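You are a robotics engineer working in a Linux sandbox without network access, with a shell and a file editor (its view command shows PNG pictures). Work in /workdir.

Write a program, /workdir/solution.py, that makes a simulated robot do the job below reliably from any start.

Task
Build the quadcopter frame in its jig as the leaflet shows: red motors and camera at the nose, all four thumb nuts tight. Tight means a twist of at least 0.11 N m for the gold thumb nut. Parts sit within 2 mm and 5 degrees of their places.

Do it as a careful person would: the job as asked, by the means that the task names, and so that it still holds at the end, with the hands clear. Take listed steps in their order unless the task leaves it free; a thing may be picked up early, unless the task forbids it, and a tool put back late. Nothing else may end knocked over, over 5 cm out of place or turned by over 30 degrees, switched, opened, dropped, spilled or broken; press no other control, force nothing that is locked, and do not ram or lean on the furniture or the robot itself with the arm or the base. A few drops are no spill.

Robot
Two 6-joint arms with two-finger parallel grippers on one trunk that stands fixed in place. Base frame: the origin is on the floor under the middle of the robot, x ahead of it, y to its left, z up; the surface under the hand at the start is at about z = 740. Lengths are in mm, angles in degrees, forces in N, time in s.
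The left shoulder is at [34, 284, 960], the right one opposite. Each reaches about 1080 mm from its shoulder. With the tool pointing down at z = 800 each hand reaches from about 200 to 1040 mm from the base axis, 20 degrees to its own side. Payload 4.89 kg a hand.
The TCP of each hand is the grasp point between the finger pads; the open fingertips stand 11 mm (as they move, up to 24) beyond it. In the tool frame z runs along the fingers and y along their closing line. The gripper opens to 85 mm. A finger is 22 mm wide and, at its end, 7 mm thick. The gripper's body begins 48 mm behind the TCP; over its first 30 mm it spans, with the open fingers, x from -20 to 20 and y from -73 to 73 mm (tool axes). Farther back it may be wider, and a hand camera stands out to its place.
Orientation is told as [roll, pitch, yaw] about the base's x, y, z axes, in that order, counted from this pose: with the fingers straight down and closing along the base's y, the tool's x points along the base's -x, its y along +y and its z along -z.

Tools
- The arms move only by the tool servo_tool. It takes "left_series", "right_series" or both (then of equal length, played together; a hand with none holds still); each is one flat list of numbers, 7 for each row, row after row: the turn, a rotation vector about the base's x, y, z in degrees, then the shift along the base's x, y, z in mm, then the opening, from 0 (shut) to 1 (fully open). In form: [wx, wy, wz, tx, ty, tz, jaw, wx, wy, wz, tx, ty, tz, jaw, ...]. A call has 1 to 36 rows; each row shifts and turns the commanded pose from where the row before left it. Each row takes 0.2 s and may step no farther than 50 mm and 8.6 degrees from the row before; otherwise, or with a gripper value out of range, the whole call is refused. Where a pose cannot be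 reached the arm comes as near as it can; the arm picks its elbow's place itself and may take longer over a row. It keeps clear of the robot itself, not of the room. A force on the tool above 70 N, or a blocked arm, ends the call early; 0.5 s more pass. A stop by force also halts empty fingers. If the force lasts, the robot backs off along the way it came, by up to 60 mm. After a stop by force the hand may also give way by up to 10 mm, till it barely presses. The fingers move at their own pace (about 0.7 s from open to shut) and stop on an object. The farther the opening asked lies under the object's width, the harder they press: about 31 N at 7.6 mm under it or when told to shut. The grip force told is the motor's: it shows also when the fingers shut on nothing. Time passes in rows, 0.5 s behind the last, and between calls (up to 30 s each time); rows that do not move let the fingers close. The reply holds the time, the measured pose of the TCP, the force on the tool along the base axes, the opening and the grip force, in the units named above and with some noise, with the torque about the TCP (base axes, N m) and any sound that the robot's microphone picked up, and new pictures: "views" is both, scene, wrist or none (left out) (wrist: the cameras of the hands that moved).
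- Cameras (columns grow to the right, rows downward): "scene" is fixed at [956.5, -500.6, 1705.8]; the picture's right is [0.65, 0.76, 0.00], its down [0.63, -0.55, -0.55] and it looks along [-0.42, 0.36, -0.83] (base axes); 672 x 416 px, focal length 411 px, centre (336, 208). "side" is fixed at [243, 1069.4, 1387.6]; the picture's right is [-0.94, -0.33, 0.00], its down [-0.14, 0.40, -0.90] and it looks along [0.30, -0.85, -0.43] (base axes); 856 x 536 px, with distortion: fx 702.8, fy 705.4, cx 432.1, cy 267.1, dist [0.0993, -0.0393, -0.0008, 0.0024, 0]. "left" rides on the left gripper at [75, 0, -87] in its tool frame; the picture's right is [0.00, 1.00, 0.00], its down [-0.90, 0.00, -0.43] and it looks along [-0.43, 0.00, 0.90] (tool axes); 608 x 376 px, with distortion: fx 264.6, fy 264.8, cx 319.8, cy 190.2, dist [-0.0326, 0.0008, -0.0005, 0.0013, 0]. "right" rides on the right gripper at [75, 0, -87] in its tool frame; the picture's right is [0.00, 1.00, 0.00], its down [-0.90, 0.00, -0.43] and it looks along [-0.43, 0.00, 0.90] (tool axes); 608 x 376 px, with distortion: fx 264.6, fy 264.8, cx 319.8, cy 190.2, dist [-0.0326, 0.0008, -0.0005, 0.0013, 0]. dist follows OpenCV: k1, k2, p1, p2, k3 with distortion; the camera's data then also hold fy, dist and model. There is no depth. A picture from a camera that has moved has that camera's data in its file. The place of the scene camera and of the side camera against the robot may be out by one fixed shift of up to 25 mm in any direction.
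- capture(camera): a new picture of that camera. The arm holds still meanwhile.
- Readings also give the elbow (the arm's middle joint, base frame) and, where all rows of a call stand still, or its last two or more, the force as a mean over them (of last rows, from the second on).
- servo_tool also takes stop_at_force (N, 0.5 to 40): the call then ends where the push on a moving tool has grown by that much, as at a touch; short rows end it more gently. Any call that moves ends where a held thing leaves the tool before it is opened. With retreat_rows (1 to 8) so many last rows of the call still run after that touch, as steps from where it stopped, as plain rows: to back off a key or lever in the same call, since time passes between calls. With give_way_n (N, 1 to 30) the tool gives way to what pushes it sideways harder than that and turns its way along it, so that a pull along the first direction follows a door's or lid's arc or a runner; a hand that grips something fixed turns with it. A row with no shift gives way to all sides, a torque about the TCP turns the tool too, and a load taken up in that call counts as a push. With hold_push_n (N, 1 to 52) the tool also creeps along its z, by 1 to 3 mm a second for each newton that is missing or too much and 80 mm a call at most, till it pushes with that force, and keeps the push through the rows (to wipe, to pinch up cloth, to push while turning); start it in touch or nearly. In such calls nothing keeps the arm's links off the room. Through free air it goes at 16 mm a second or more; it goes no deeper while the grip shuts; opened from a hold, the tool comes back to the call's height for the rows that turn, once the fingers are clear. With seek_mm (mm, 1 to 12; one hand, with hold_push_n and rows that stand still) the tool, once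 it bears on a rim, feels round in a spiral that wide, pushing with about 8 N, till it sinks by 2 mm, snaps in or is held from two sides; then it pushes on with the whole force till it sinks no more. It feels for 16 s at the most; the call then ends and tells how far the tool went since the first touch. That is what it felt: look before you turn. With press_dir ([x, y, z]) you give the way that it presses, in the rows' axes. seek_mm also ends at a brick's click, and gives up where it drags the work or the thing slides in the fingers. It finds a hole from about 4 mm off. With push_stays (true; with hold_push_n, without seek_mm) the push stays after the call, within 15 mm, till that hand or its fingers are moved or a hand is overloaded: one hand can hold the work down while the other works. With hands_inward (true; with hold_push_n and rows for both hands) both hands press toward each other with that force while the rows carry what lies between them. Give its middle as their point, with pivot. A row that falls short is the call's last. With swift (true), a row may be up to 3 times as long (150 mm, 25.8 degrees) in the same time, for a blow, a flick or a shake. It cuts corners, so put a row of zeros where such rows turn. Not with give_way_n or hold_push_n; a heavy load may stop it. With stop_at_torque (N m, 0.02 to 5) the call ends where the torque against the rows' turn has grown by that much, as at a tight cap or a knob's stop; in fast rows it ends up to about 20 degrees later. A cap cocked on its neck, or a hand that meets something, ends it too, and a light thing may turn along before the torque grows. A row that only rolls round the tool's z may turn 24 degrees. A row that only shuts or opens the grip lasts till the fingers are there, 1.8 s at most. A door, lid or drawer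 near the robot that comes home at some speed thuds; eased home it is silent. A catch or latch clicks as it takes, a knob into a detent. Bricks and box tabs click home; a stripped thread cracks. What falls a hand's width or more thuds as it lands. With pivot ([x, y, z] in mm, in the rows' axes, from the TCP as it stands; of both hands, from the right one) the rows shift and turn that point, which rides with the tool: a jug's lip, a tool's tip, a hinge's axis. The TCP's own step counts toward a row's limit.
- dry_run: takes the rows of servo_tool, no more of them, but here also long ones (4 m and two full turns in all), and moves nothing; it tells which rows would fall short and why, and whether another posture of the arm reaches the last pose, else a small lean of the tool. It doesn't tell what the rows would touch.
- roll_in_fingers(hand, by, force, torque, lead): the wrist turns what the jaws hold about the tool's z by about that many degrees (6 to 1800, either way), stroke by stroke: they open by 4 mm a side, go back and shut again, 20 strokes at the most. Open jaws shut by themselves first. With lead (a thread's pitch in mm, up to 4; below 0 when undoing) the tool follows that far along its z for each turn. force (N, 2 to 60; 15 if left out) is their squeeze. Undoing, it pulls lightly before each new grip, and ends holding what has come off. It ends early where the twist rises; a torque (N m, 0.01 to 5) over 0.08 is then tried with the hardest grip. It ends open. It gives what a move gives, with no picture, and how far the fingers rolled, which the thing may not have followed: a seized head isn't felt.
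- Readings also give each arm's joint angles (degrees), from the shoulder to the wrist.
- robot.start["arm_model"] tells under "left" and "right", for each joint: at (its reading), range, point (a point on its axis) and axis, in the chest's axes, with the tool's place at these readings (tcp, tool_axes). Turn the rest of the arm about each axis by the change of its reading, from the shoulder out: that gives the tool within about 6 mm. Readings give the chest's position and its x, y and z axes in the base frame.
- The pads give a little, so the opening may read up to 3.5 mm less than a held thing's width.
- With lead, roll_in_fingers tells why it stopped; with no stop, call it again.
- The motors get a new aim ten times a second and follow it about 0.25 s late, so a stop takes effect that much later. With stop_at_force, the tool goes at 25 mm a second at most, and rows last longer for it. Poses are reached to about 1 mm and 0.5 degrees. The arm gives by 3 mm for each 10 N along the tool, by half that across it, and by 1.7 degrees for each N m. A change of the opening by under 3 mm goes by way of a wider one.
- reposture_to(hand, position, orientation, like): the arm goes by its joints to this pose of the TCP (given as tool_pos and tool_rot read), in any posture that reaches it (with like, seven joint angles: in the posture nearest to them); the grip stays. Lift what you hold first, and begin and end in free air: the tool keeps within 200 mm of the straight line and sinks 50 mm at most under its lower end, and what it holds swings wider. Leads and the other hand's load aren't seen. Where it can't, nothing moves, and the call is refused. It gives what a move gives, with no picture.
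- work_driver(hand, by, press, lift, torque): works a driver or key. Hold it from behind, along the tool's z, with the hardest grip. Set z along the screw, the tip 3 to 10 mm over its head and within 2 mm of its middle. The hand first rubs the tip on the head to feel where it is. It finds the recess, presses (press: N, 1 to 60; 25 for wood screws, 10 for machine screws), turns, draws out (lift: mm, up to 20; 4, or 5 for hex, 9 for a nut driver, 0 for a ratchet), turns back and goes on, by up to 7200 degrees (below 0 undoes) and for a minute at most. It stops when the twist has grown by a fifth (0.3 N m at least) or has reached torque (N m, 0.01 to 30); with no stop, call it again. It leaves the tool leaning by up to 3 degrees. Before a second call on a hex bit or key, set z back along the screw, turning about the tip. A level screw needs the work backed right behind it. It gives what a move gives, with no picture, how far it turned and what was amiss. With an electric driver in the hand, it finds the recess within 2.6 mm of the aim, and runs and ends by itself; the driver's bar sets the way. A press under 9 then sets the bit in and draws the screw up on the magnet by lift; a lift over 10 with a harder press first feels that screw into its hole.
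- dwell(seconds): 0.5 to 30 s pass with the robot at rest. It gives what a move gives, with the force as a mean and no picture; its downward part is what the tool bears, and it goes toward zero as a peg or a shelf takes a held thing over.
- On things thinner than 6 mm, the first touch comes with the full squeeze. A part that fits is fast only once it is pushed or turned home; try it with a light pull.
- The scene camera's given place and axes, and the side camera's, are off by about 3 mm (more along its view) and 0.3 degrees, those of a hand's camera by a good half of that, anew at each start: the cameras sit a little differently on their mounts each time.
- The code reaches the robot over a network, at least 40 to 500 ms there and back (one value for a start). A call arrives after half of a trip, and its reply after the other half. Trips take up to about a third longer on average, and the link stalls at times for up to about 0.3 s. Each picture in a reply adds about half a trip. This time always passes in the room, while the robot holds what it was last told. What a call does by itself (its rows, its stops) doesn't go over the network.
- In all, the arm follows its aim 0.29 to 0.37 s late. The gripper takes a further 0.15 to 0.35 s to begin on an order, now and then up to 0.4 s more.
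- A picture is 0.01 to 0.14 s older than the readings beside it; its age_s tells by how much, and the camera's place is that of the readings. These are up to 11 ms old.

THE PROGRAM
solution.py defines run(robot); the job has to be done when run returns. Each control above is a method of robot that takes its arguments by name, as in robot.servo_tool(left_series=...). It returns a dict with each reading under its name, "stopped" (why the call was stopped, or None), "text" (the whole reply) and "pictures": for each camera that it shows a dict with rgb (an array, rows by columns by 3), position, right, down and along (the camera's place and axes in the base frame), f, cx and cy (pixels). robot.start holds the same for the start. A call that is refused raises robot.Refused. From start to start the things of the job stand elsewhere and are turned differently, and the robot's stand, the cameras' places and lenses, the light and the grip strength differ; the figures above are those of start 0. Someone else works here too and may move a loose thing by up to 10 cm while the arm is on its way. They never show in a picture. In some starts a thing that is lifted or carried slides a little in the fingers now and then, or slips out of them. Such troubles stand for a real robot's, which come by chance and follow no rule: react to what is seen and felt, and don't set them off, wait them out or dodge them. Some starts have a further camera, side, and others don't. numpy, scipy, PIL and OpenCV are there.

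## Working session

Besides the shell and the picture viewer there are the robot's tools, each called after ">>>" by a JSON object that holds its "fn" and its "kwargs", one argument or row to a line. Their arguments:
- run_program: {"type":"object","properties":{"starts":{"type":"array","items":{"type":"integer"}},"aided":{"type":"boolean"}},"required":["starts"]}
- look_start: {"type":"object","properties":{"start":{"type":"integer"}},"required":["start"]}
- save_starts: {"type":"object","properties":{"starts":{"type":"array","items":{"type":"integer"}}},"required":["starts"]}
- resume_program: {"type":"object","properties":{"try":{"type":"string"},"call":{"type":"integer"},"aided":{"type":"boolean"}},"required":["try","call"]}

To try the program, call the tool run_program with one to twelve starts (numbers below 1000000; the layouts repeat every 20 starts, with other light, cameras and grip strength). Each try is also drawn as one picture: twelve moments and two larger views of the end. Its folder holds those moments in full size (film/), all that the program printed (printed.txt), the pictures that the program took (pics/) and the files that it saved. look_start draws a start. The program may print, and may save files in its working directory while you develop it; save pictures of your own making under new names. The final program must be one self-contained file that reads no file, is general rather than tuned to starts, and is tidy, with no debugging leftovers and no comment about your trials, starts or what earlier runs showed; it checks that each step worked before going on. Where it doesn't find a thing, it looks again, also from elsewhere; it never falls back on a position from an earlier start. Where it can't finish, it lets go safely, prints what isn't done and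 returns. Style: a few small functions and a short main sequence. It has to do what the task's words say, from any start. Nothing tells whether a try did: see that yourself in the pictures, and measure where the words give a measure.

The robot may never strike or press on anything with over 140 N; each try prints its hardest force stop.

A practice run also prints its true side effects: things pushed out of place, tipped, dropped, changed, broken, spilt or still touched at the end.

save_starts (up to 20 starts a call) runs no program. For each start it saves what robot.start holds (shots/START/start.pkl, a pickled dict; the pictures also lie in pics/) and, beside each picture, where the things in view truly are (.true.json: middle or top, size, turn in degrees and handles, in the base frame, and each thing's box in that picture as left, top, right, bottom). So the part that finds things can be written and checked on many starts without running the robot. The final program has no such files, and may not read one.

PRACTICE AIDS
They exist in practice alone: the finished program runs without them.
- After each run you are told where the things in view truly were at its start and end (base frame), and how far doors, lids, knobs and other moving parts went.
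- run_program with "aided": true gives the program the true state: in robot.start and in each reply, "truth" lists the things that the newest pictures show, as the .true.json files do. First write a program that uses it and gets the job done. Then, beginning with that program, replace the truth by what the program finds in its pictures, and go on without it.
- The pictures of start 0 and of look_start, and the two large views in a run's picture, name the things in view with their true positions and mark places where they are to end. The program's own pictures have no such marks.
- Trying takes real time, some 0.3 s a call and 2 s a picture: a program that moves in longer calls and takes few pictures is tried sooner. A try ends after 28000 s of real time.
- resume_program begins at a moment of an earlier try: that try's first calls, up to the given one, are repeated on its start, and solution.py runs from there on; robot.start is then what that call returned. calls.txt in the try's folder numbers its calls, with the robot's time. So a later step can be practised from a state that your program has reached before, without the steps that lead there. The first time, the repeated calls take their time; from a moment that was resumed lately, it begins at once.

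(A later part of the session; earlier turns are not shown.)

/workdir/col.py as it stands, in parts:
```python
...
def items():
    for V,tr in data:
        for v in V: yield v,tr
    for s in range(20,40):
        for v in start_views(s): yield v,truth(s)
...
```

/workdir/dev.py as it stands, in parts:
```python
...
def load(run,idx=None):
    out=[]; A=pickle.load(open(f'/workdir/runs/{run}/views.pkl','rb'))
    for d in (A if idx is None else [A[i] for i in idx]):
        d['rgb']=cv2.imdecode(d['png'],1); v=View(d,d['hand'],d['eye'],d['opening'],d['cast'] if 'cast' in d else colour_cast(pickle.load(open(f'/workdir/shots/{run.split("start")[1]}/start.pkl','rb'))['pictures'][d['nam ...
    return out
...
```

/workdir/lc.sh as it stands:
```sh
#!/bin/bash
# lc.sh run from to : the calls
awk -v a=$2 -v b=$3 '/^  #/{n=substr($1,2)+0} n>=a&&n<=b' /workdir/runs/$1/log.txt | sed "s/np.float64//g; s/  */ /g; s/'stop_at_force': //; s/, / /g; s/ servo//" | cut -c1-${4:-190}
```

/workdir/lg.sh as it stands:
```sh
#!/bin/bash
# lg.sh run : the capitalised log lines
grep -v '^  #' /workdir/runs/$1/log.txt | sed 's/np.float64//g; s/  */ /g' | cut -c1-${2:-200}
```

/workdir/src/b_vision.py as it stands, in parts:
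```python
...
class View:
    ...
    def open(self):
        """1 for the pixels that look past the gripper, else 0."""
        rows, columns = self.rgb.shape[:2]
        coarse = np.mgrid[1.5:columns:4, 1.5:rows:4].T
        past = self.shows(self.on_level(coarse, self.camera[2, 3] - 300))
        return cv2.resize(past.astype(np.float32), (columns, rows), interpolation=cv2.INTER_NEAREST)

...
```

>>> {"fn": "run_program", "kwargs": {
  "starts": [4,6,7,8,9,10,11,12,13],
  "aided": true
}}

```text
start 4: the program ran to its end; ended at 373 s after 166 calls; force stops 1, the hardest at 75 N; side effects: none; picture: runs/019_start4/film.png
truly, at the start (base frame, mm): red motor arm middle [677.0, 97.0, 760.0], turned -171.0 degrees; red motor arm middle [635.0, -594.0, 760.0], turned 149.0 degrees; blue motor arm middle [682.0, -356.0, 760.0], turned 128.0 degrees; blue motor arm middle [709.0, 175.0, 760.0], turned 2.0 degrees; flight stack plate middle [663.0, 278.0, 751.0], turned -144.0 degrees; green camera mount middle [975.0, 240.0, 753.0], turned 97.0 degrees; orange tail mount middle [845.0, -410.0, 753.0], turned -10.0 degrees; top deck middle [645.0, -483.0, 756.0], turned -91.0 degrees; gold thumb nut middle [775.0, 349.0, 746.0], turned 125.0 degrees; gold thumb nut middle [826.0, 103.0, 746.0], turned 104.0 degrees; gold thumb nut middle [770.0, -394.0, 746.0], turned -83.0 degrees; gold thumb nut middle [995.0, -486.0, 746.0], turned 174.0 degrees; bottom plate middle [728.0, -110.0, 783.0], turned -90.0 degrees
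truly, at the end (base frame, mm): red motor arm middle [650.0, -42.0, 783.0], turned 130.0 degrees; red motor arm middle [650.0, -177.0, 783.0], turned -130.0 degrees; blue motor arm middle [806.0, -177.0, 783.0], turned -50.0 degrees; blue motor arm middle [806.0, -43.0, 783.0], turned 50.0 degrees; flight stack plate middle [663.0, 278.0, 751.0], turned -144.0 degrees; green camera mount middle [975.0, 240.0, 753.0], turned 97.0 degrees; orange tail mount middle [845.0, -410.0, 753.0], turned -10.0 degrees; top deck middle [645.0, -483.0, 756.0], turned -91.0 degrees; gold thumb nut middle [775.0, 349.0, 746.0], turned 125.0 degrees; gold thumb nut middle [826.0, 103.0, 746.0], turned 104.0 degrees; gold thumb nut middle [770.0, -394.0, 746.0], turned -83.0 degrees; gold thumb nut middle [995.0, -486.0, 746.0], turned 174.0 degrees; bottom plate middle [728.0, -110.0, 783.0], turned -90.0 degrees; leaflet middle [1019.0, -149.0, 873.0], turned -95.0 degrees
Trying again: the blue motor arm is not where it was seen.
= bench.hand_on(bench.side_of(part.where @ kind.grips[0]))
  File "solution.py", line 696, in hand_on
    self.park(self.hands[-side])
    ~~~~~~~~~^^^^^^^^^^^^^^^^^^^
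  File "solution.py", line 692, in park
    self.travel(hand, goal)
    ~~~~~~~~~~~^^^^^^^^^^^^
  File "solution.py", line 686, in travel
    hand.go(start, self.before_leaflet(start), self.before_leaflet(end), end, goal,
    ~~~~~~~^^^^^^^^^^^^^^^^^^^^^^^^^^^^^^^^^^^^^^^^^^^^^^^^^^^^^^^^^^^^^^^^^^^^^^^^
            step=20 if hand.load else 40)
            ^^^^^^^^^^^^^^^^^^^^^^^^^^^^^
  File "solution.py", line 615, in go
    raise Trouble(f"the {self.name} hand was stopped: {self.stopped}")
<run_path>.Trouble: the right hand was stopped: stopped in row 10 (left hand): the force on the tool passed its limit at 75 N (the readings are from after the stop) (hand on the other arm); the commanded pose is now the measured one

start 6: the program ran to its end; ended at 1455 s after 425 calls; force stops 0; side effects: none; picture: runs/019_start6/film.png
truly, at the start (base frame, mm): red motor arm middle [655.0, 133.0, 760.0], turned 5.0 degrees; red motor arm middle [505.0, -343.0, 760.0], turned -31.0 degrees; blue motor arm middle [746.0, -318.0, 760.0], turned -94.0 degrees; blue motor arm middle [456.0, 132.0, 760.0], turned -94.0 degrees; flight stack plate middle [655.0, 227.0, 751.0], turned -144.0 degrees; green camera mount middle [676.0, 49.0, 753.0], turned 43.0 degrees; orange tail mount middle [622.0, -288.0, 753.0], turned -110.0 degrees; top deck middle [467.0, -473.0, 756.0], turned -97.0 degrees; gold thumb nut middle [657.0, 316.0, 746.0], turned -8.0 degrees; gold thumb nut middle [733.0, 287.0, 746.0], turned 112.0 degrees; gold thumb nut middle [563.0, -499.0, 746.0], turned 140.0 degrees; gold thumb nut middle [641.0, -579.0, 746.0], turned 138.0 degrees; bottom plate middle [578.0, -110.0, 783.0], turned -90.0 degrees; leaflet middle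 [911.0, -37.0, 873.0], turned -88.0 degrees
truly, at the end (base frame, mm): red motor arm middle [501.0, -42.0, 783.0], turned 129.0 degrees; red motor arm middle [500.0, -178.0, 783.0], turned -129.0 degrees; blue motor arm middle [656.0, -177.0, 783.0], turned -49.0 degrees; blue motor arm middle [656.0, -44.0, 783.0], turned 49.0 degrees; flight stack plate middle [578.0, -110.0, 780.0], turned -90.0 degrees; green camera mount middle [529.0, -110.0, 784.0], turned -91.0 degrees; orange tail mount middle [628.0, -111.0, 784.0], turned -90.0 degrees; top deck middle [578.0, -110.0, 799.0], turned -90.0 degrees; gold thumb nut middle [540.0, -130.0, 806.0], turned -71.0 degrees; gold thumb nut middle [616.0, -91.0, 806.0], turned 60.0 degrees; gold thumb nut middle [616.0, -131.0, 806.0], turned 157.0 degrees; gold thumb nut middle [540.0, -90.0, 806.0], turned 157.0 degrees; plate rest middle [467.0, -473.0, 747.0], turned -97.0 degrees

start 7: the program ran to its end; ended at 469 s after 217 calls; force stops 0; side effects: air camera is still touched; picture: runs/019_start7/film.png
truly, at the start (base frame, mm): red motor arm middle [570.0, 53.0, 760.0], turned -4.0 degrees; red motor arm middle [558.0, -421.0, 760.0], turned -9.0 degrees; blue motor arm middle [581.0, -320.0, 760.0], turned -3.0 degrees; blue motor arm middle [502.0, 153.0, 760.0], turned -18.0 degrees; flight stack plate middle [809.0, 208.0, 751.0], turned 65.0 degrees; green camera mount middle [700.0, 120.0, 753.0], turned 85.0 degrees; orange tail mount middle [753.0, -502.0, 753.0], turned -170.0 degrees; top deck middle [531.0, -537.0, 756.0], turned -104.0 degrees; gold thumb nut middle [611.0, 273.0, 746.0], turned 103.0 degrees; gold thumb nut middle [616.0, 113.0,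 746.0], turned 168.0 degrees; gold thumb nut middle [747.0, -374.0, 746.0], turned -124.0 degrees; gold thumb nut middle [628.0, -526.0, 746.0], turned -92.0 degrees; bottom plate middle [578.0, -160.0, 783.0], turned -90.0 degrees; plate rest middle [531.0, -537.0, 747.0], turned -104.0 degrees
truly, at the end (base frame, mm): red motor arm middle [500.0, -92.0, 783.0], turned 130.0 degrees; red motor arm middle [500.0, -228.0, 783.0], turned -130.0 degrees; blue motor arm middle [656.0, -228.0, 783.0], turned -50.0 degrees; blue motor arm middle [656.0, -93.0, 783.0], turned 50.0 degrees; flight stack plate middle [577.0, -161.0, 780.0], turned 90.0 degrees; green camera mount middle [530.0, -158.0, 830.0], turned -90.0 degrees; orange tail mount middle [753.0, -502.0, 753.0], turned -170.0 degrees; top deck middle [531.0, -537.0, 756.0], turned -104.0 degrees; gold thumb nut middle [611.0, 273.0, 746.0], turned 103.0 degrees; gold thumb nut middle [616.0, 113.0, 746.0], turned 168.0 degrees; gold thumb nut middle [747.0, -374.0, 746.0], turned -124.0 degrees; gold thumb nut middle [628.0, -526.0, 746.0], turned -92.0 degrees; bottom plate middle [578.0, -160.0, 783.0], turned -90.0 degrees; plate rest middle [531.0, -537.0, 747.0], turned -104.0 degrees; leaflet middle [908.0, -82.0, 873.0], turned -92.0 degrees
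Trying again: the right hand was stopped: stopped in row 4 (right hand): the held thing left the tool; the commanded pose is now the measured one.
Trying again: the camera mount has slid in the fingers.
Traceback (most recent call last):
  File "solution.py", line 1084, in run
    try: _run(_Spy(robot))
         ~~~~^^^^^^^^^^^^^
  File "solution.py", line 1046, in run
    fit_part(bench, kind, seat)
    ~~~~~~~~^^^^^^^^^^^^^^^^^^^
  File "solution.py", line 1020, in fit_part
    install(bench, hand, seat)
    ~~~~~~~^^^^^^^^^^^^^^^^^^^
  File "solution.py", line 997, in install
    check_load(hand)
    ~~~~~~~~~~^^^^^^
  File "solution.py", line 916, in check_load
    raise Trouble(f"the {kind.name} has slid in the fingers")
<run_path>.Trouble: the camera mount has slid in the fingers

start 8: the program ran to its end; ended at 323 s after 172 calls; force stops 1, the hardest at 76 N; side effects: none; picture: runs/019_start8/film.png
truly, at the start (base frame, mm): red motor arm middle [709.0, 93.0, 760.0], turned -162.0 degrees; red motor arm middle [652.0, -392.0, 760.0], turned 10.0 degrees; blue motor arm middle [687.0, -304.0, 760.0], turned -15.0 degrees; blue motor arm middle [641.0, 198.0, 760.0], turned -21.0 degrees; flight stack plate middle [625.0, 308.0, 751.0], turned 105.0 degrees; green camera mount middle [739.0, 308.0, 753.0], turned 162.0 degrees; orange tail mount middle [1030.0, -378.0, 753.0], turned -64.0 degrees; top deck middle [758.0, -496.0, 756.0], turned -109.0 degrees; gold thumb nut middle [774.0, 225.0, 746.0], turned 36.0 degrees; gold thumb nut middle [892.0, 115.0, 746.0], turned -106.0 degrees; gold thumb nut middle [970.0, -392.0, 746.0], turned 7.0 degrees; gold thumb nut middle [796.0, -423.0, 746.0], turned 79.0 degrees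; bottom plate middle [728.0, -110.0, 783.0], turned -90.0 degrees; plate rest middle [758.0, -496.0, 747.0], turned -109.0 degrees
truly, at the end (base frame, mm): red motor arm middle [650.0, -42.0, 783.0], turned 130.0 degrees; red motor arm middle [650.0, -177.0, 783.0], turned -130.0 degrees; blue motor arm middle [806.0, -177.0, 783.0], turned -50.0 degrees; blue motor arm middle [806.0, -42.0, 783.0], turned 50.0 degrees; flight stack plate middle [625.0, 308.0, 751.0], turned 105.0 degrees; green camera mount middle [739.0, 308.0, 753.0], turned 162.0 degrees; orange tail mount middle [1030.0, -378.0, 753.0], turned -64.0 degrees; top deck middle [758.0, -496.0, 756.0], turned -109.0 degrees; gold thumb nut middle [774.0, 225.0, 746.0], turned 36.0 degrees; gold thumb nut middle [892.0, 115.0, 746.0], turned -106.0 degrees; gold thumb nut middle [970.0, -392.0, 746.0], turned 7.0 degrees; gold thumb nut middle [796.0, -423.0, 746.0], turned 79.0 degrees; bottom plate middle [728.0, -110.0, 783.0], turned -90.0 degrees; leaflet middle [1043.0, -97.0, 873.0], turned -86.0 degrees; plate rest middle [758.0, -496.0, 747.0], turned -109.0 degrees
Trying again: the right hand was stopped: stopped in row 7 (right hand): the held thing left the tool; the commanded pose is now the measured one.
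= bench.hand_on(bench.side_of(part.where @ kind.grips[0]))
  File "solution.py", line 696, in hand_on
    self.park(self.hands[-side])
    ~~~~~~~~~^^^^^^^^^^^^^^^^^^^
  File "solution.py", line 692, in park
    self.travel(hand, goal)
    ~~~~~~~~~~~^^^^^^^^^^^^
  File "solution.py", line 686, in travel
    hand.go(start, self.before_leaflet(start), self.before_leaflet(end), end, goal,
    ~~~~~~~^^^^^^^^^^^^^^^^^^^^^^^^^^^^^^^^^^^^^^^^^^^^^^^^^^^^^^^^^^^^^^^^^^^^^^^^
            step=20 if hand.load else 40)
            ^^^^^^^^^^^^^^^^^^^^^^^^^^^^^
  File "solution.py", line 615, in go
    raise Trouble(f"the {self.name} hand was stopped: {self.stopped}")
<run_path>.Trouble: the right hand was stopped: stopped in row 11 (left hand): the force on the tool passed its limit at 76 N (the readings are from after the stop) (hand on the other arm); the commanded pose is now the measured one

start 9: the program ran to its end; ended at 403 s after 212 calls; force stops 0; side effects: air arm2 is still touched; picture: runs/019_start9/film.png
truly, at the start (base frame, mm): red motor arm middle [660.0, 40.0, 760.0], turned -12.0 degrees; red motor arm middle [736.0, -437.0, 760.0], turned 2.0 degrees; blue motor arm middle [751.0, -361.0, 760.0], turned 12.0 degrees; blue motor arm middle [780.0, 111.0, 760.0], turned 99.0 degrees; flight stack plate middle [839.0, 288.0, 751.0], turned -24.0 degrees; green camera mount middle [707.0, 272.0, 753.0], turned -52.0 degrees; orange tail mount middle [967.0, -546.0, 753.0], turned -36.0 degrees; top deck middle [715.0, -527.0, 756.0], turned -58.0 degrees; gold thumb nut middle [838.0, 198.0, 746.0], turned -12.0 degrees; gold thumb nut middle [857.0, 111.0, 746.0], turned -162.0 degrees; gold thumb nut middle [944.0,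 -357.0, 746.0], turned 118.0 degrees; gold thumb nut middle [864.0, -528.0, 746.0], turned -74.0 degrees; bottom plate middle [728.0, -160.0, 783.0], turned -90.0 degrees; plate rest middle [715.0, -527.0, 747.0], turned -58.0 degrees
truly, at the end (base frame, mm): red motor arm middle [650.0, -93.0, 783.0], turned 130.0 degrees; red motor arm middle [650.0, -228.0, 783.0], turned -131.0 degrees; blue motor arm middle [807.0, -229.0, 788.0], turned -50.0 degrees; blue motor arm middle [806.0, -93.0, 783.0], turned 50.0 degrees; flight stack plate middle [839.0, 288.0, 751.0], turned -24.0 degrees; green camera mount middle [707.0, 272.0, 753.0], turned -52.0 degrees; orange tail mount middle [967.0, -546.0, 753.0], turned -36.0 degrees; top deck middle [715.0, -527.0, 756.0], turned -58.0 degrees; gold thumb nut middle [838.0, 198.0, 746.0], turned -12.0 degrees; gold thumb nut middle [857.0, 111.0, 746.0], turned -162.0 degrees; gold thumb nut middle [944.0, -357.0, 746.0], turned 118.0 degrees; gold thumb nut middle [864.0, -528.0, 746.0], turned -74.0 degrees; bottom plate middle [728.0, -161.0, 783.0], turned -90.0 degrees; leaflet middle [1037.0, -91.0, 873.0], turned -96.0 degrees; plate rest middle [715.0, -527.0, 747.0], turned -58.0 degrees
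Trying again: the blue motor arm did not slide down to its seat.
Traceback (most recent call last):
  File "solution.py", line 1084, in run
    try: _run(_Spy(robot))
         ~~~~^^^^^^^^^^^^^
  File "solution.py", line 1046, in run
    fit_part(bench, kind, seat)
    ~~~~~~~~^^^^^^^^^^^^^^^^^^^
  File "solution.py", line 1020, in fit_part
    install(bench, hand, seat)
    ~~~~~~~^^^^^^^^^^^^^^^^^^^
  File "solution.py", line 1003, in install
    slide_home(hand, flat(*(hand.aim - goal)[:2, 3]) @ goal)
    ~~~~~~~~~~^^^^^^^^^^^^^^^^^^^^^^^^^^^^^^^^^^^^^^^^^^^^^^
  File "solution.py", line 953, in slide_home
    raise Trouble(f"the {hand.load.kind.name} did not slide down to its seat")
<run_path>.Trouble: the blue motor arm did not slide down to its seat

start 10: the program ran to its end; ended at 1618 s after 408 calls; force stops 0; side effects: none; picture: runs/019_start10/film.png
truly, at the start (base frame, mm): red motor arm middle [425.0, 68.0, 760.0], turned -1.0 degrees; red motor arm middle [703.0, -271.0, 760.0], turned -82.0 degrees; blue motor arm middle [533.0, -374.0, 760.0], turned -14.0 degrees; blue motor arm middle [428.0, 201.0, 760.0], turned 94.0 degrees; flight stack plate middle [645.0, 210.0, 751.0], turned 7.0 degrees; green camera mount middle [565.0, 26.0, 753.0], turned 114.0 degrees; orange tail mount middle [739.0, -411.0, 753.0], turned -46.0 degrees; top deck middle [555.0, -470.0, 756.0], turned -119.0 degrees; gold thumb nut middle [496.0, 266.0, 746.0], turned 141.0 degrees; gold thumb nut middle [725.0, 147.0, 746.0], turned -15.0 degrees; gold thumb nut middle [604.0, -569.0, 746.0], turned 68.0 degrees; gold thumb nut middle [672.0, -591.0, 746.0], turned 111.0 degrees; plate rest middle [555.0, -470.0, 747.0], turned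 -119.0 degrees; bottom plate middle [528.0, -160.0, 783.0], turned -90.0 degrees; leaflet middle [880.0, -137.0, 873.0], turned -101.0 degrees; glue bottle middle [963.0, -560.0, 827.0], turned -70.0 degrees
truly, at the end (base frame, mm): red motor arm middle [452.0, -91.0, 783.0], turned 129.0 degrees; red motor arm middle [450.0, -226.0, 783.0], turned -130.0 degrees; blue motor arm middle [605.0, -228.0, 783.0], turned -50.0 degrees; blue motor arm middle [607.0, -93.0, 783.0], turned 49.0 degrees; flight stack plate middle [528.0, -160.0, 780.0], turned 89.0 degrees; green camera mount middle [480.0, -159.0, 784.0], turned -91.0 degrees; orange tail mount middle [578.0, -161.0, 784.0], turned -91.0 degrees; top deck middle [528.0, -160.0, 799.0], turned -91.0 degrees; gold thumb nut middle [491.0, -139.0, 806.0], turned 76.0 degrees; gold thumb nut middle [567.0, -141.0, 806.0], turned -80.0 degrees; gold thumb nut middle [566.0, -181.0, 806.0], turned 85.0 degrees; gold thumb nut middle [490.0, -179.0, 806.0], turned 135.0 degrees; plate rest middle [555.0, -470.0, 747.0], turned -119.0 degrees; bottom plate middle [528.0, -160.0, 783.0], turned -91.0 degrees

start 11: the program ran to its end; ended at 253 s after 137 calls; force stops 0; side effects: air arm0 is still touched; picture: runs/019_start11/film.png
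truly, at the start (base frame, mm): red motor arm middle [588.0, 180.0, 760.0], turned -148.0 degrees; red motor arm middle [652.0, -295.0, 760.0], turned -5.0 degrees; blue motor arm middle [640.0, -209.0, 760.0], turned 1.0 degrees; blue motor arm middle [606.0, 286.0, 760.0], turned 6.0 degrees; flight stack plate middle [585.0, 385.0, 751.0], turned -143.0 degrees; green camera mount middle [744.0, 360.0, 753.0], turned -128.0 degrees; orange tail mount middle [826.0, -206.0, 753.0], turned -117.0 degrees; top deck middle [715.0, -398.0, 756.0], turned -73.0 degrees; gold thumb nut middle [859.0, 440.0, 746.0], turned 89.0 degrees; gold thumb nut middle [817.0, 165.0, 746.0], turned 100.0 degrees; gold thumb nut middle [766.0, -312.0, 746.0], turned -68.0 degrees; gold thumb nut middle [639.0, -489.0, 746.0], turned 132.0 degrees; bottom plate middle [678.0, -10.0, 783.0], turned -90.0 degrees; plate rest middle [715.0, -398.0, 747.0], turned -73.0 degrees
truly, at the end (base frame, mm): red motor arm middle [600.0, 57.0, 787.0], turned 130.0 degrees; red motor arm middle [652.0, -295.0, 760.0], turned -5.0 degrees; blue motor arm middle [640.0, -209.0, 760.0], turned 1.0 degrees; blue motor arm middle [606.0, 286.0, 760.0], turned 6.0 degrees; flight stack plate middle [585.0, 385.0, 751.0], turned -143.0 degrees; green camera mount middle [744.0, 360.0, 753.0], turned -128.0 degrees; orange tail mount middle [826.0, -206.0, 753.0], turned -117.0 degrees; top deck middle [715.0, -398.0, 756.0], turned -73.0 degrees; gold thumb nut middle [859.0, 440.0, 746.0], turned 89.0 degrees; gold thumb nut middle [817.0, 165.0, 746.0], turned 100.0 degrees; gold thumb nut middle [766.0, -312.0, 746.0], turned -68.0 degrees; gold thumb nut middle [639.0, -489.0, 746.0], turned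 132.0 degrees; bottom plate middle [678.0, -11.0, 783.0], turned -90.0 degrees; leaflet middle [1029.0, 33.0, 873.0], turned -86.0 degrees
Trying again: the red motor arm did not slide down to its seat.
Traceback (most recent call last):
  File "solution.py", line 1084, in run
    try: _run(_Spy(robot))
         ~~~~^^^^^^^^^^^^^
  File "solution.py", line 1046, in run
    fit_part(bench, kind, seat)
    ~~~~~~~~^^^^^^^^^^^^^^^^^^^
  File "solution.py", line 1020, in fit_part
    install(bench, hand, seat)
    ~~~~~~~^^^^^^^^^^^^^^^^^^^
  File "solution.py", line 1003, in install
    slide_home(hand, flat(*(hand.aim - goal)[:2, 3]) @ goal)
    ~~~~~~~~~~^^^^^^^^^^^^^^^^^^^^^^^^^^^^^^^^^^^^^^^^^^^^^^
  File "solution.py", line 953, in slide_home
    raise Trouble(f"the {hand.load.kind.name} did not slide down to its seat")
<run_path>.Trouble: the red motor arm did not slide down to its seat

start 12: the program ran to its end; ended at 343 s after 164 calls; force stops 0; side effects: air stack is still touched; picture: runs/019_start12/film.png
truly, at the start (base frame, mm): red motor arm middle [595.0, 73.0, 760.0], turned -115.0 degrees; red motor arm middle [519.0, -447.0, 760.0], turned 168.0 degrees; blue motor arm middle [537.0, -355.0, 760.0], turned 2.0 degrees; blue motor arm middle [550.0, 217.0, 760.0], turned 38.0 degrees; flight stack plate middle [466.0, 73.0, 751.0], turned -165.0 degrees; green camera mount middle [826.0, 36.0, 753.0], turned -155.0 degrees; orange tail mount middle [731.0, -344.0, 753.0], turned -67.0 degrees; top deck middle [536.0, -535.0, 756.0], turned -96.0 degrees; gold thumb nut middle [752.0, 33.0, 746.0], turned 55.0 degrees; gold thumb nut middle [686.0, 194.0, 746.0], turned -143.0 degrees; gold thumb nut middle [682.0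, -540.0, 746.0], turned -106.0 degrees; gold thumb nut middle [665.0, -434.0, 746.0], turned 128.0 degrees; bottom plate middle [578.0, -160.0, 783.0], turned -90.0 degrees; plate rest middle [536.0, -535.0, 747.0], turned -96.0 degrees; leaflet middle [916.0, -227.0, 873.0], turned -85.0 degrees
truly, at the end (base frame, mm): red motor arm middle [500.0, -92.0, 783.0], turned 130.0 degrees; red motor arm middle [500.0, -228.0, 783.0], turned -130.0 degrees; blue motor arm middle [655.0, -229.0, 783.0], turned -50.0 degrees; blue motor arm middle [656.0, -93.0, 783.0], turned 50.0 degrees; flight stack plate middle [466.0, 74.0, 762.0], turned -166.0 degrees; green camera mount middle [826.0, 36.0, 753.0], turned -155.0 degrees; orange tail mount middle [731.0, -344.0, 753.0], turned -67.0 degrees; top deck middle [536.0, -535.0, 756.0], turned -96.0 degrees; gold thumb nut middle [752.0, 33.0, 746.0], turned 55.0 degrees; gold thumb nut middle [686.0, 194.0, 746.0], turned -143.0 degrees; gold thumb nut middle [682.0, -540.0, 746.0], turned -106.0 degrees; gold thumb nut middle [665.0, -434.0, 746.0], turned 128.0 degrees; bottom plate middle [578.0, -160.0, 783.0], turned -90.0 degrees; plate rest middle [536.0, -535.0, 747.0], turned -96.0 degrees
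Trying again: the flight stack has slid in the fingers.
Traceback (most recent call last):
  File "solution.py", line 1084, in run
    try: _run(_Spy(robot))
         ~~~~^^^^^^^^^^^^^
  File "solution.py", line 1046, in run
    fit_part(bench, kind, seat)
    ~~~~~~~~^^^^^^^^^^^^^^^^^^^
  File "solution.py", line 1019, in fit_part
    pick(bench, hand, part, seat)
    ~~~~^^^^^^^^^^^^^^^^^^^^^^^^^
  File "solution.py", line 902, in pick
    check_load(hand)
    ~~~~~~~~~~^^^^^^
  File "solution.py", line 916, in check_load
    raise Trouble(f"the {kind.name} has slid in the fingers")
<run_path>.Trouble: the flight stack has slid in the fingers

start 13: the program ran to its end; ended at 334 s after 164 calls; force stops 3, the hardest at 86 N; side effects: none; picture: runs/019_start13/film.png
truly, at the start (base frame, mm): red motor arm middle [838.0, 356.0, 760.0], turned -14.0 degrees; red motor arm middle [880.0, -77.0, 760.0], turned -100.0 degrees; blue motor arm middle [573.0, -330.0, 760.0], turned -94.0 degrees; blue motor arm middle [648.0, 325.0, 760.0], turned 169.0 degrees; flight stack plate middle [984.0, 363.0, 751.0], turned -120.0 degrees; green camera mount middle [654.0, 510.0, 753.0], turned -124.0 degrees; orange tail mount middle [805.0, -356.0, 753.0], turned 150.0 degrees; top deck middle [744.0, -255.0, 756.0], turned -86.0 degrees; gold thumb nut middle [690.0, 420.0, 746.0], turned -104.0 degrees; gold thumb nut middle [760.0, 249.0, 746.0], turned 136.0 degrees; gold thumb nut middle [896.0, -248.0, 746.0], turned 30.0 degrees; gold thumb nut middle [932.0, -261.0, 746.0], turned 126.0 degrees; bottom plate middle [728.0, 40.0, 783.0], turned -90.0 degrees; plate rest middle [744.0, -255.0, 747.0], turned -86.0 degrees
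truly, at the end (base frame, mm): red motor arm middle [650.0, 107.0, 783.0], turned 130.0 degrees; red motor arm middle [876.0, -77.0, 760.0], turned -100.0 degrees; blue motor arm middle [573.0, -330.0, 760.0], turned -94.0 degrees; blue motor arm middle [806.0, 107.0, 783.0], turned 50.0 degrees; flight stack plate middle [984.0, 363.0, 751.0], turned -120.0 degrees; green camera mount middle [654.0, 510.0, 753.0], turned -124.0 degrees; orange tail mount middle [805.0, -356.0, 753.0], turned 150.0 degrees; top deck middle [744.0, -255.0, 756.0], turned -86.0 degrees; gold thumb nut middle [690.0, 420.0, 746.0], turned -104.0 degrees; gold thumb nut middle [760.0, 249.0, 746.0], turned 136.0 degrees; gold thumb nut middle [896.0, -248.0, 746.0], turned 30.0 degrees; gold thumb nut middle [932.0, -261.0, 746.0], turned 126.0 degrees; bottom plate middle [728.0, 40.0, 783.0], turned -90.0 degrees; leaflet middle [1058.0, 74.0, 873.0], turned -88.0 degrees; plate rest middle [744.0, -255.0, 747.0], turned -86.0 degrees; glue bottle middle [1163.0, -360.0, 827.0], turned -70.0 degrees
Trying again: the fingers met something beside the red motor arm.
Trying again: the right hand was stopped: stopped in row 23 (right hand): the force on the tool passed its limit at 70 N (the readings are from after the stop); the commanded pose is now the measured one.
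Trying again: the right hand was stopped: stopped in row 23 (right hand): the force on the tool passed its limit at 86 N (the readings are from after the stop); the commanded pose is now the measured one.
Trying again: the right hand was stopped: stopped in row 5 (right hand): the force on the tool passed its limit at 80 N (the readings are from after the stop); the commanded pose is now the measured one.
Traceback (most recent call last):
  File "solution.py", line 1084, in run
    try: _run(_Spy(robot))
         ~~~~^^^^^^^^^^^^^
  File "solution.py", line 1046, in run
    fit_part(bench, kind, seat)
    ~~~~~~~~^^^^^^^^^^^^^^^^^^^
  File "solution.py", line 1030, in fit_part
    raise Trouble(f"the {kind.name} could not be fitted")
<run_path>.Trouble: the red motor arm could not be fitted
```

```bash
cd /workdir && ./lc.sh 019_start4 163 166 260 | head -8;  ./lc.sh 019_start8 170 172 260 | head -5; ./lg.sh 019_start13 | grep -E "GRIP|TROUBLE" | tail -8 | cut -c1-170; ./lg.sh 019_start9 | grep -B4 -A3 "HOME" | tail -28 | head -14;  ./lg.sh 019_start11 | sed -n 4,25p
```

```text
 #163 367.7 r n6 d[ 0. 0. 12.] j23 -> [803.2 -174.1 800.5] [-0.5 -0.1 -50.3] F [0.4 1.3 -0.4] M [0.0 -0.04 0.04] w 23.3 0.0 
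 #164 369.5 r n4 d[ 0. 0. 45.] j23 -> [803.2 -174.4 845.7] [-0.5 -0.1 -50.3] F [0.2 -0.2 -0.4] M [-0.02 -0.01 -0.02] w 23.3 0.1 
 #165 view 44
PLACED blue motor arm [-0.17 0.5 -0. 0. 0. -0.09] 0.78 free [ 0.28 0.68 -3.19 1.6 -1.61 -0.13] 0.8
 #166 372.9 r n23 d[-403.65 -295.64 214.19] j23 -> [804.2 -181.6 1035.7] [-2.3 -10.2 -52.1] F [0.5 -1.5 -0.9] M [0.18 0.04 0.03] w 23.3 0.1 stopped in row 10 (left hand): the force on the tool passed its limit at 75 N (the reading {'stops so far': '1 the harde
Traceback (most recent call last):
 File "solution.py" line 1084 in run
 try: _run(_Spy(robot))
PLACED blue motor arm [ 0.22 0.33 0. 0. -0. 0.26] 0.77 free [ 1.29 0.52 -3.43 1.35 -1.74 0.19] 0.74
 #172 323.3 r n23 d[-403.18 -295.89 214.89] j23 -> [799.1 -185.3 1035.2] [-3.3 -9.7 -52.0] F [0.2 -1.9 0.1] M [0.15 -0.01 0.0] w 23.4 0.1 stopped in row 11 (left hand): the force on the tool passed its limit at 76 N (the reading {'stops so far': '1 the hardest
Traceback (most recent call last):
GRIP red motor arm [890.05 -17.41 740.12 -0. -0. -99.53] [58. 0. 25.38 0. 0. 0. ] room -3.115690551924672
TROUBLE the fingers met something beside the red motor arm
GRIP red motor arm [890.23 -16.57 740.12 -0. -0. -99.38] [58. 0. 25.38 0. 0. 0. ] room -3.310743098318767
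TROUBLE the right hand was stopped: stopped in row 23 (right hand): the force on the tool passed its limit at 70 N (the readings are from after the stop); the commanded p
GRIP red motor arm [886.72 -15.7 740.12 -0. -0. -99.65] [58. 0. 25.38 0. 0. 0. ] room -2.545525019895308
TROUBLE the right hand was stopped: stopped in row 23 (right hand): the force on the tool passed its limit at 86 N (the readings are from after the stop); the commanded p
GRIP red motor arm [886.53 -15.49 740.12 -0. -0. -99.56] [58. 0. 25.38 0. 0. 0. ] room -2.6731960126805916
TROUBLE the right hand was stopped: stopped in row 5 (right hand): the force on the tool passed its limit at 80 N (the readings are from after the stop); the commanded po
HELD [ 0.08 0.22 -0. 0. 0. -0.01] 0.89 free [ 1.12 0.39 -1.82 -0.9 2.16 -0.21] 0.89
HELD [-0.17 -0.03 -0. 0. 0. -0.02] 0.84 free [ 1.07 -0.35 -2.27 0.11 1.09 -0.45] 0.83
ENTER [0 0] [-0.66 0.46 -6.4 ] [-0.1 -0.9 -0.7]
HOME [0 0] [-0.06 0.46 0.1 ] [-0.2 0.4 0. ]
PLACED red motor arm [ 0.17 -0.3 -0. 0. 0. -0.34] 0.8 free [ 0.29 -0.32 -2.34 0.36 -1.81 -0.3 ] 0.85
GRIP blue motor arm [ 690.51 -374.27 739.84 0. 0. 12.03] [58. 0. 25.38 0. 0. 0. ] room 25.6288620074993
SEEN [-0.34 0.48 0. -0. -0. -0.29] 0.96
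--
HELD0 [ 0.12 0.17 -0.48 -0. 0.1 -0.22]
HELD [ 0.02 0.18 -0. -0. 0. -0.01] 0.89 free [-0.06 0.28 -0.7 -0.81 -0.9 -0.4 ] 0.89
HELD [ 0.15 -0.12 -0. -0. 0. 0. ] 0.88 free [ 1.83 0.03 -2.17 -0.39 3.09 0.01] 0.89
ENTER [0 0] [-0.39 -1.05 -5.7 ] [ 0.3 -0.5 0.3]
HOME [0 0] [0.61 0.05 5.1 ] [ 0.2 -0.2 1.5]
HOME [1.3 0. ] [0.81 0.35 4.9 ] [-0.5 0. -0.3]
GRIP red motor arm [ 641.22 214.3 740.03 -0. 0. -147.54] [58. 0. 25.38 0. 0. 0. ] room 20.88620963221217
SEEN [ 0.38 0.31 0. 0. -0. -0.22] 0.95
SEEN [-0.01 0.15 -0. -0. 0. -0.01] 0.87
HELD0 [-0.39 -0.08 0.31 0. 0.1 0.33]
HELD [-0.29 -0.13 -0. -0. 0. 0.01] 0.92 free [ 0.18 -0.03 -1.25 0.08 1.02 0.23] 0.92
HELD [ 0.43 0.05 -0. -0. 0. 0.02] 0.89 free [ 1.48 -0.06 -1.7 1.01 3.2 0.38] 0.95
ENTER [0 0] [ 0.08 -0.56 -4.8 ] [-0.1 -0.2 -0.4]
HOME [0 0] [ 0.18 -0.16 4.5 ] [ 0.4 -0.6 0.4]
HOME [1.3 0. ] [ 0.48 -0.16 4.6 ] [0.3 0.1 0.6]
HOME [-1.3 0. ] [-0.82 0.34 4.6 ] [1.3 0.5 0.9]
HOME [0.65 1.13] [-0.12 0.74 4. ] [-0.3 -0.7 -0.2]
HOME [-0.65 -1.13] [-0.92 -0.16 4.9 ] [-0.2 0.9 0.4]
HOME [-0.65 1.13] [-0.12 0.94 4.1 ] [0.1 0. 0.6]
HOME [ 0.65 -1.13] [ 0.78 -0.36 4. ] [-0.1 0.6 -0.7]
HOME [2.5 0. ] [1.18 0.64 4.1 ] [-0.5 0.7 -1.6]
HOME [-2.5 0. ] [-1.32 -0.16 4.4 ] [ 0.9 -0.7 0.6]
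HOME [1.25 2.17] [0.58 1.24 3.9 ] [0.2 0.4 0. ]
HOME [-1.25 -2.17] [-0.42 -1.06 4.1 ] [0. 0.6 0.3]
HOME [-1.25 2.17] [-0.22 1.44 4.1 ] [0.2 0.1 0.7]
HOME [ 1.25 -2.17] [ 0.18 -1.06 4.1 ] [-3.7 4.3 -0.9]
TROUBLE the red motor arm did not slide down to its seat
Traceback (most recent call last):
```

View /workdir/runs/019_start4/film.png

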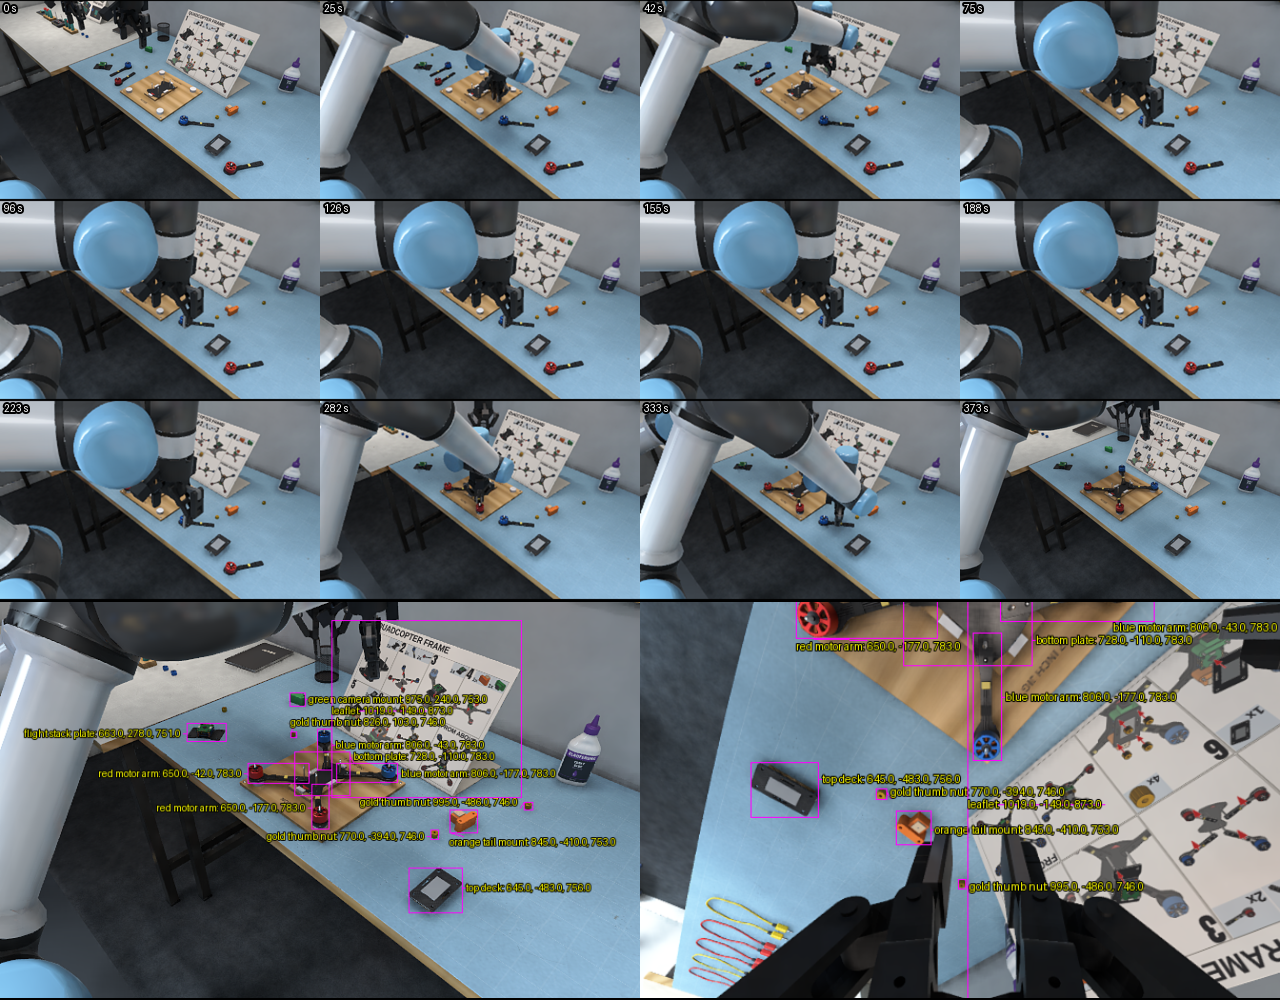

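```bash
cd /workdir && grep -E "^  #[0-9]+ [0-9.]+ l " runs/019_start4/log.txt | tail -3 | sed 's/  */ /g' | cut -c1-220;  grep -E "^  #[0-9]+ [0-9.]+ l " runs/019_start8/log.txt | tail -2 | sed 's/  */ /g'| cut -c1-220; grep -E "#166" runs/019_start4/log.txt | cut -c1-700; ./lg.sh 019_start4 | grep -E "GRIP|TROUBLE|PLACED" | cut -c1-120; ls runs/019_start4/film | tail -3
```

```text
 #101 225.6 l servo n6 d[ 0. 0. 12.] j22 -> [803.2, -46.1, 801.4] [0.1, 0.2, 50.0] F [0.0, 0.2, 0.3] M [0.0, -0.03, 0.01] w 22.2 0.1 
 #102 227.3 l servo n4 d[ 0. 0. 45.] j22 -> [803.3, -46.1, 846.5] [0.1, 0.2, 50.0] F [-0.2, 0.2, -0.2] M [0.01, -0.05, -0.02] w 22.2 0.1 
 #104 230.1 l servo n27 d[-402.94 515.48 213.99] j22 -> [802.2, -46.5, 1001.5] [-0.1, 0.2, 50.0] F [-0.7, 0.9, 0.0] M [0.0, -0.01, -0.01] w 22.2 0.1 {'left hand out of reach, approached as far as the arm can': 'row 6 (ro
 #100 197.7 l servo n4 d[ 0. 0. 45.] j22 -> [803.5, -45.4, 844.7] [0.1, -0.1, 50.3] F [-0.6, 0.4, 0.3] M [0.02, -0.01, -0.02] w 22.1 0.2 
 #102 199.8 l servo n27 d[-403.6 515.44 214.7 ] j22 -> [803.1, -45.0, 1002.4] [-0.1, -0.1, 50.3] F [0.2, -0.2, -0.8] M [-0.01, 0.0, 0.03] w 22.1 0.0 {'left hand out of reach, approached as far as the arm can': 'row 6 (ro
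  #166 372.9 r servo n23 d[-403.65 -295.64  214.19] j23  -> [804.2, -181.6, 1035.7] [-2.3, -10.2, -52.1] F [0.5, -1.5, -0.9] M [0.18, 0.04, 0.03] w 23.3 0.1 stopped in row 10 (left hand): the force on the tool passed its limit at 75 N (the reading {'stops so far': '1, the hardest at 75 N'}
GRIP red motor arm [ 739.55 108.22 739.91 -0. -0. -170.48] [58. 0. 25.38 0. 0. 0. ] room 25.62901230792378
PLACED red motor arm [-0. -0.73 -0. -0. 0. 0.51] 0.8 free [ 0.28 -0.87 -2.87 -1.42 -1.89 0.54] 0.8
GRIP blue motor arm [647.53 174.49 739.91 0. -0. 1.52] [58. 0. 25.38 0. 0. 0. ] room 22.263758486353566
PLACED blue motor arm [-0.3 -0.57 0. 0. -0. 0.16] 0.83 free [ 0.24 -0.56 -2.35 0.38 -1.83 0.24] 0.81
GRIP red motor arm [ 689.05 -625.38 739.91 0. -0. 149.12] [58. 0. 25.38 0. 0. 0. ] room 24.21239370747493
PLACED red motor arm [-0.04 -0.64 -0. -0. 0. -0.47] 0.79 free [ 0.3 -0.79 -2.63 -0.2 -1.76 -0.34] 0.81
GRIP blue motor arm [ 722.69 -402.16 739.91 -0. -0. 127.96] [58. 0. 25.38 0. 0. 0. ] room 37.17791210320996
TROUBLE the blue motor arm is not where it was seen
GRIP blue motor arm [ 720.21 -403.85 739.91 0. -0. 127.35] [58. 0. 25.38 0. 0. 0. ] room 36.5385225560004
PLACED blue motor arm [-0.17 0.5 -0. 0. 0. -0.09] 0.78 free [ 0.28 0.68 -3.19 1.6 -1.61 -0.13] 0.8
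09_282s.png
10_333s.png
11_373s.png
```

```bash
cd /workdir && grep -h "out of reach" runs/01[89]_*/log.txt | sed 's/.*\(#[0-9]* [0-9.]* .\).*-> \(\[[^]]*\]\).*{/\1 \2 {/' | cut -c1-520; python3 - <<'E'
import pickle,numpy as np
d=pickle.load(open('/workdir/shots/4/start.pkl','rb'))
for k,v in d['arm_model']['left'].items(): print(k,v)
print(d['chest position'],d['left_joint angles'],d['left_elbow'])
print([ (s,pickle.load(open(f'/workdir/shots/{s}/start.pkl','rb'))['chest position'][2]) for s in range(0,40,3)])
E
```

```text
#104 239.7 r [870.7, -153.0, 1059.9] {'right hand out of reach, approached as far as the arm can': 'row 16 (row 16: joint 3 at its end (1 is at the shoulder); short by 20.0 mm and 3.0 degrees)'}
#182 452.3 l [954.6, 219.8, 849.4] {'left hand out of reach, approached as far as the arm can': 'row 22 (row 22: joint 3 at its end (1 is at the shoulder); short by 10.0 mm and 0.0 degrees)'}
#188 464.4 l [962.9, 221.4, 798.7] {'left hand out of reach, approached as far as the arm can': 'row 1 (row 1: joint 3 at its end (1 is at the shoulder); short by 3.0 mm and 0.0 degrees)'}
#191 470.7 l [964.5, 222.3, 778.9] {'left hand out of reach, approached as far as the arm can': 'row 7 (row 7: joint 3 at its end (1 is at the shoulder); short by 4.0 mm and 0.0 degrees)'}
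#197 480.3 l [962.2, 223.2, 812.9] {'left hand out of reach, approached as far as the arm can': 'row 3 (row 3: joint 3 at its end (1 is at the shoulder); short by 9.0 mm and 0.0 degrees)'}
#39 86.4 l [778.1, -151.0, 848.9] {'left hand out of reach, approached as far as the arm can': 'row 8 (row 8: joint 3 at its end (1 is at the shoulder); short by 7.0 mm and 2.0 degrees)'}
#102 226.1 l [802.8, -45.6, 999.5] {'left hand out of reach, approached as far as the arm can': 'row 6 (row 6: joint 3 at its end (1 is at the shoulder); short by 23.0 mm and 0.0 degrees)'}
#124 232.2 r [850.2, -97.7, 1060.1] {'right hand out of reach, approached as far as the arm can': 'row 17 (row 17: joint 3 at its end (1 is at the shoulder); short by 26.0 mm and 4.0 degrees)'}
#139 282.5 r [877.4, -76.8, 976.5] {'right hand out of reach, approached as far as the arm can': 'row 5 (row 5: joint 3 at its end (1 is at the shoulder); short by 9.0 mm and 0.0 degrees)'}
#147 300.1 r [877.8, -77.1, 969.4] {'right hand out of reach, approached as far as the arm can': 'row 6 (row 6: joint 3 at its end (1 is at the shoulder); short by 23.0 mm and 0.0 degrees)', 'stops so far': '1, the hardest at 70 N'}
#155 316.6 r [875.2, -76.0, 978.2] {'right hand out of reach, approached as far as the arm can': 'row 6 (row 6: joint 3 at its end (1 is at the shoulder); short by 27.0 mm and 0.0 degrees)', 'stops so far': '2, the hardest at 86 N'}
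#39 85.9 l [778.5, -150.9, 849.0] {'left hand out of reach, approached as far as the arm can': 'row 8 (row 8: joint 3 at its end (1 is at the shoulder); short by 7.0 mm and 2.0 degrees)'}
#104 230.1 l [802.2, -46.5, 1001.5] {'left hand out of reach, approached as far as the arm can': 'row 6 (row 6: joint 3 at its end (1 is at the shoulder); short by 24.0 mm and 0.0 degrees)'}
#40 77.9 l [778.2, -150.9, 850.0] {'left hand out of reach, approached as far as the arm can': 'row 8 (row 8: joint 3 at its end (1 is at the shoulder); short by 6.0 mm and 2.0 degrees)'}
#102 199.8 l [803.1, -45.0, 1002.4] {'left hand out of reach, approached as far as the arm can': 'row 6 (row 6: joint 3 at its end (1 is at the shoulder); short by 22.0 mm and 0.0 degrees)'}
#40 81.4 l [778.3, -150.6, 849.1] {'left hand out of reach, approached as far as the arm can': 'row 5 (row 5: joint 3 at its end (1 is at the shoulder); short by 15.0 mm and 7.0 degrees)'}
#102 205.7 l [799.9, -96.7, 919.3] {'left hand out of reach, approached as far as the arm can': 'row 4 (row 4: joint 3 at its end (1 is at the shoulder); short by 34.0 mm and 0.0 degrees)'}
at [11.5, 3.53, 0.0, 101.4, 104.93, 90.0, 11.5]
range [[-170.0, 170.0], [-95.0, 112.0], [0.0, 0.0], [2.0, 164.0], [-66.0, 273.0], [-170.0, 170.0], [-175.0, 175.0]]
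point [[60.0, 420.0, 0.0], [32.5, 284.8, 0.0], [32.5, 284.8, 0.0], [84.3, 407.9, 424.2], [455.4, 332.4, 323.2], [430.1, 208.0, 323.2], [528.1, 188.0, 223.2]]
axis [[0.0, 0.0, -1.0], [0.1994, 0.9799, 0.0], [0.0, 0.0, 0.0], [0.1994, 0.9799, 0.0], [-0.1994, -0.9799, 0.0], [0.9799, -0.1994, 0.0], [0.0001, 0.0001, 1.0]]
slides [False, False, False, False, False, False, False]
tcp [528.1, 188.0, 81.1]
tool_axes [[-1.0, 0.0, 0.0001], [0.0, 1.0, -0.0001], [-0.0001, -0.0001, -1.0]]
[0.1, -0.0, 960.0] [11.5, 3.5, 0.0, 101.4, 104.9, 90.0, 11.5] [84.6, 408.1, 1386.8]
[(0, 959.9), (3, 960.0), (6, 960.1), (9, 960.0), (12, 960.1), (15, 960.0), (18, 960.0), (21, 959.8), (24, 959.9), (27, 960.0), (30, 960.0), (33, 960.0), (36, 960.1), (39, 959.8)]
```

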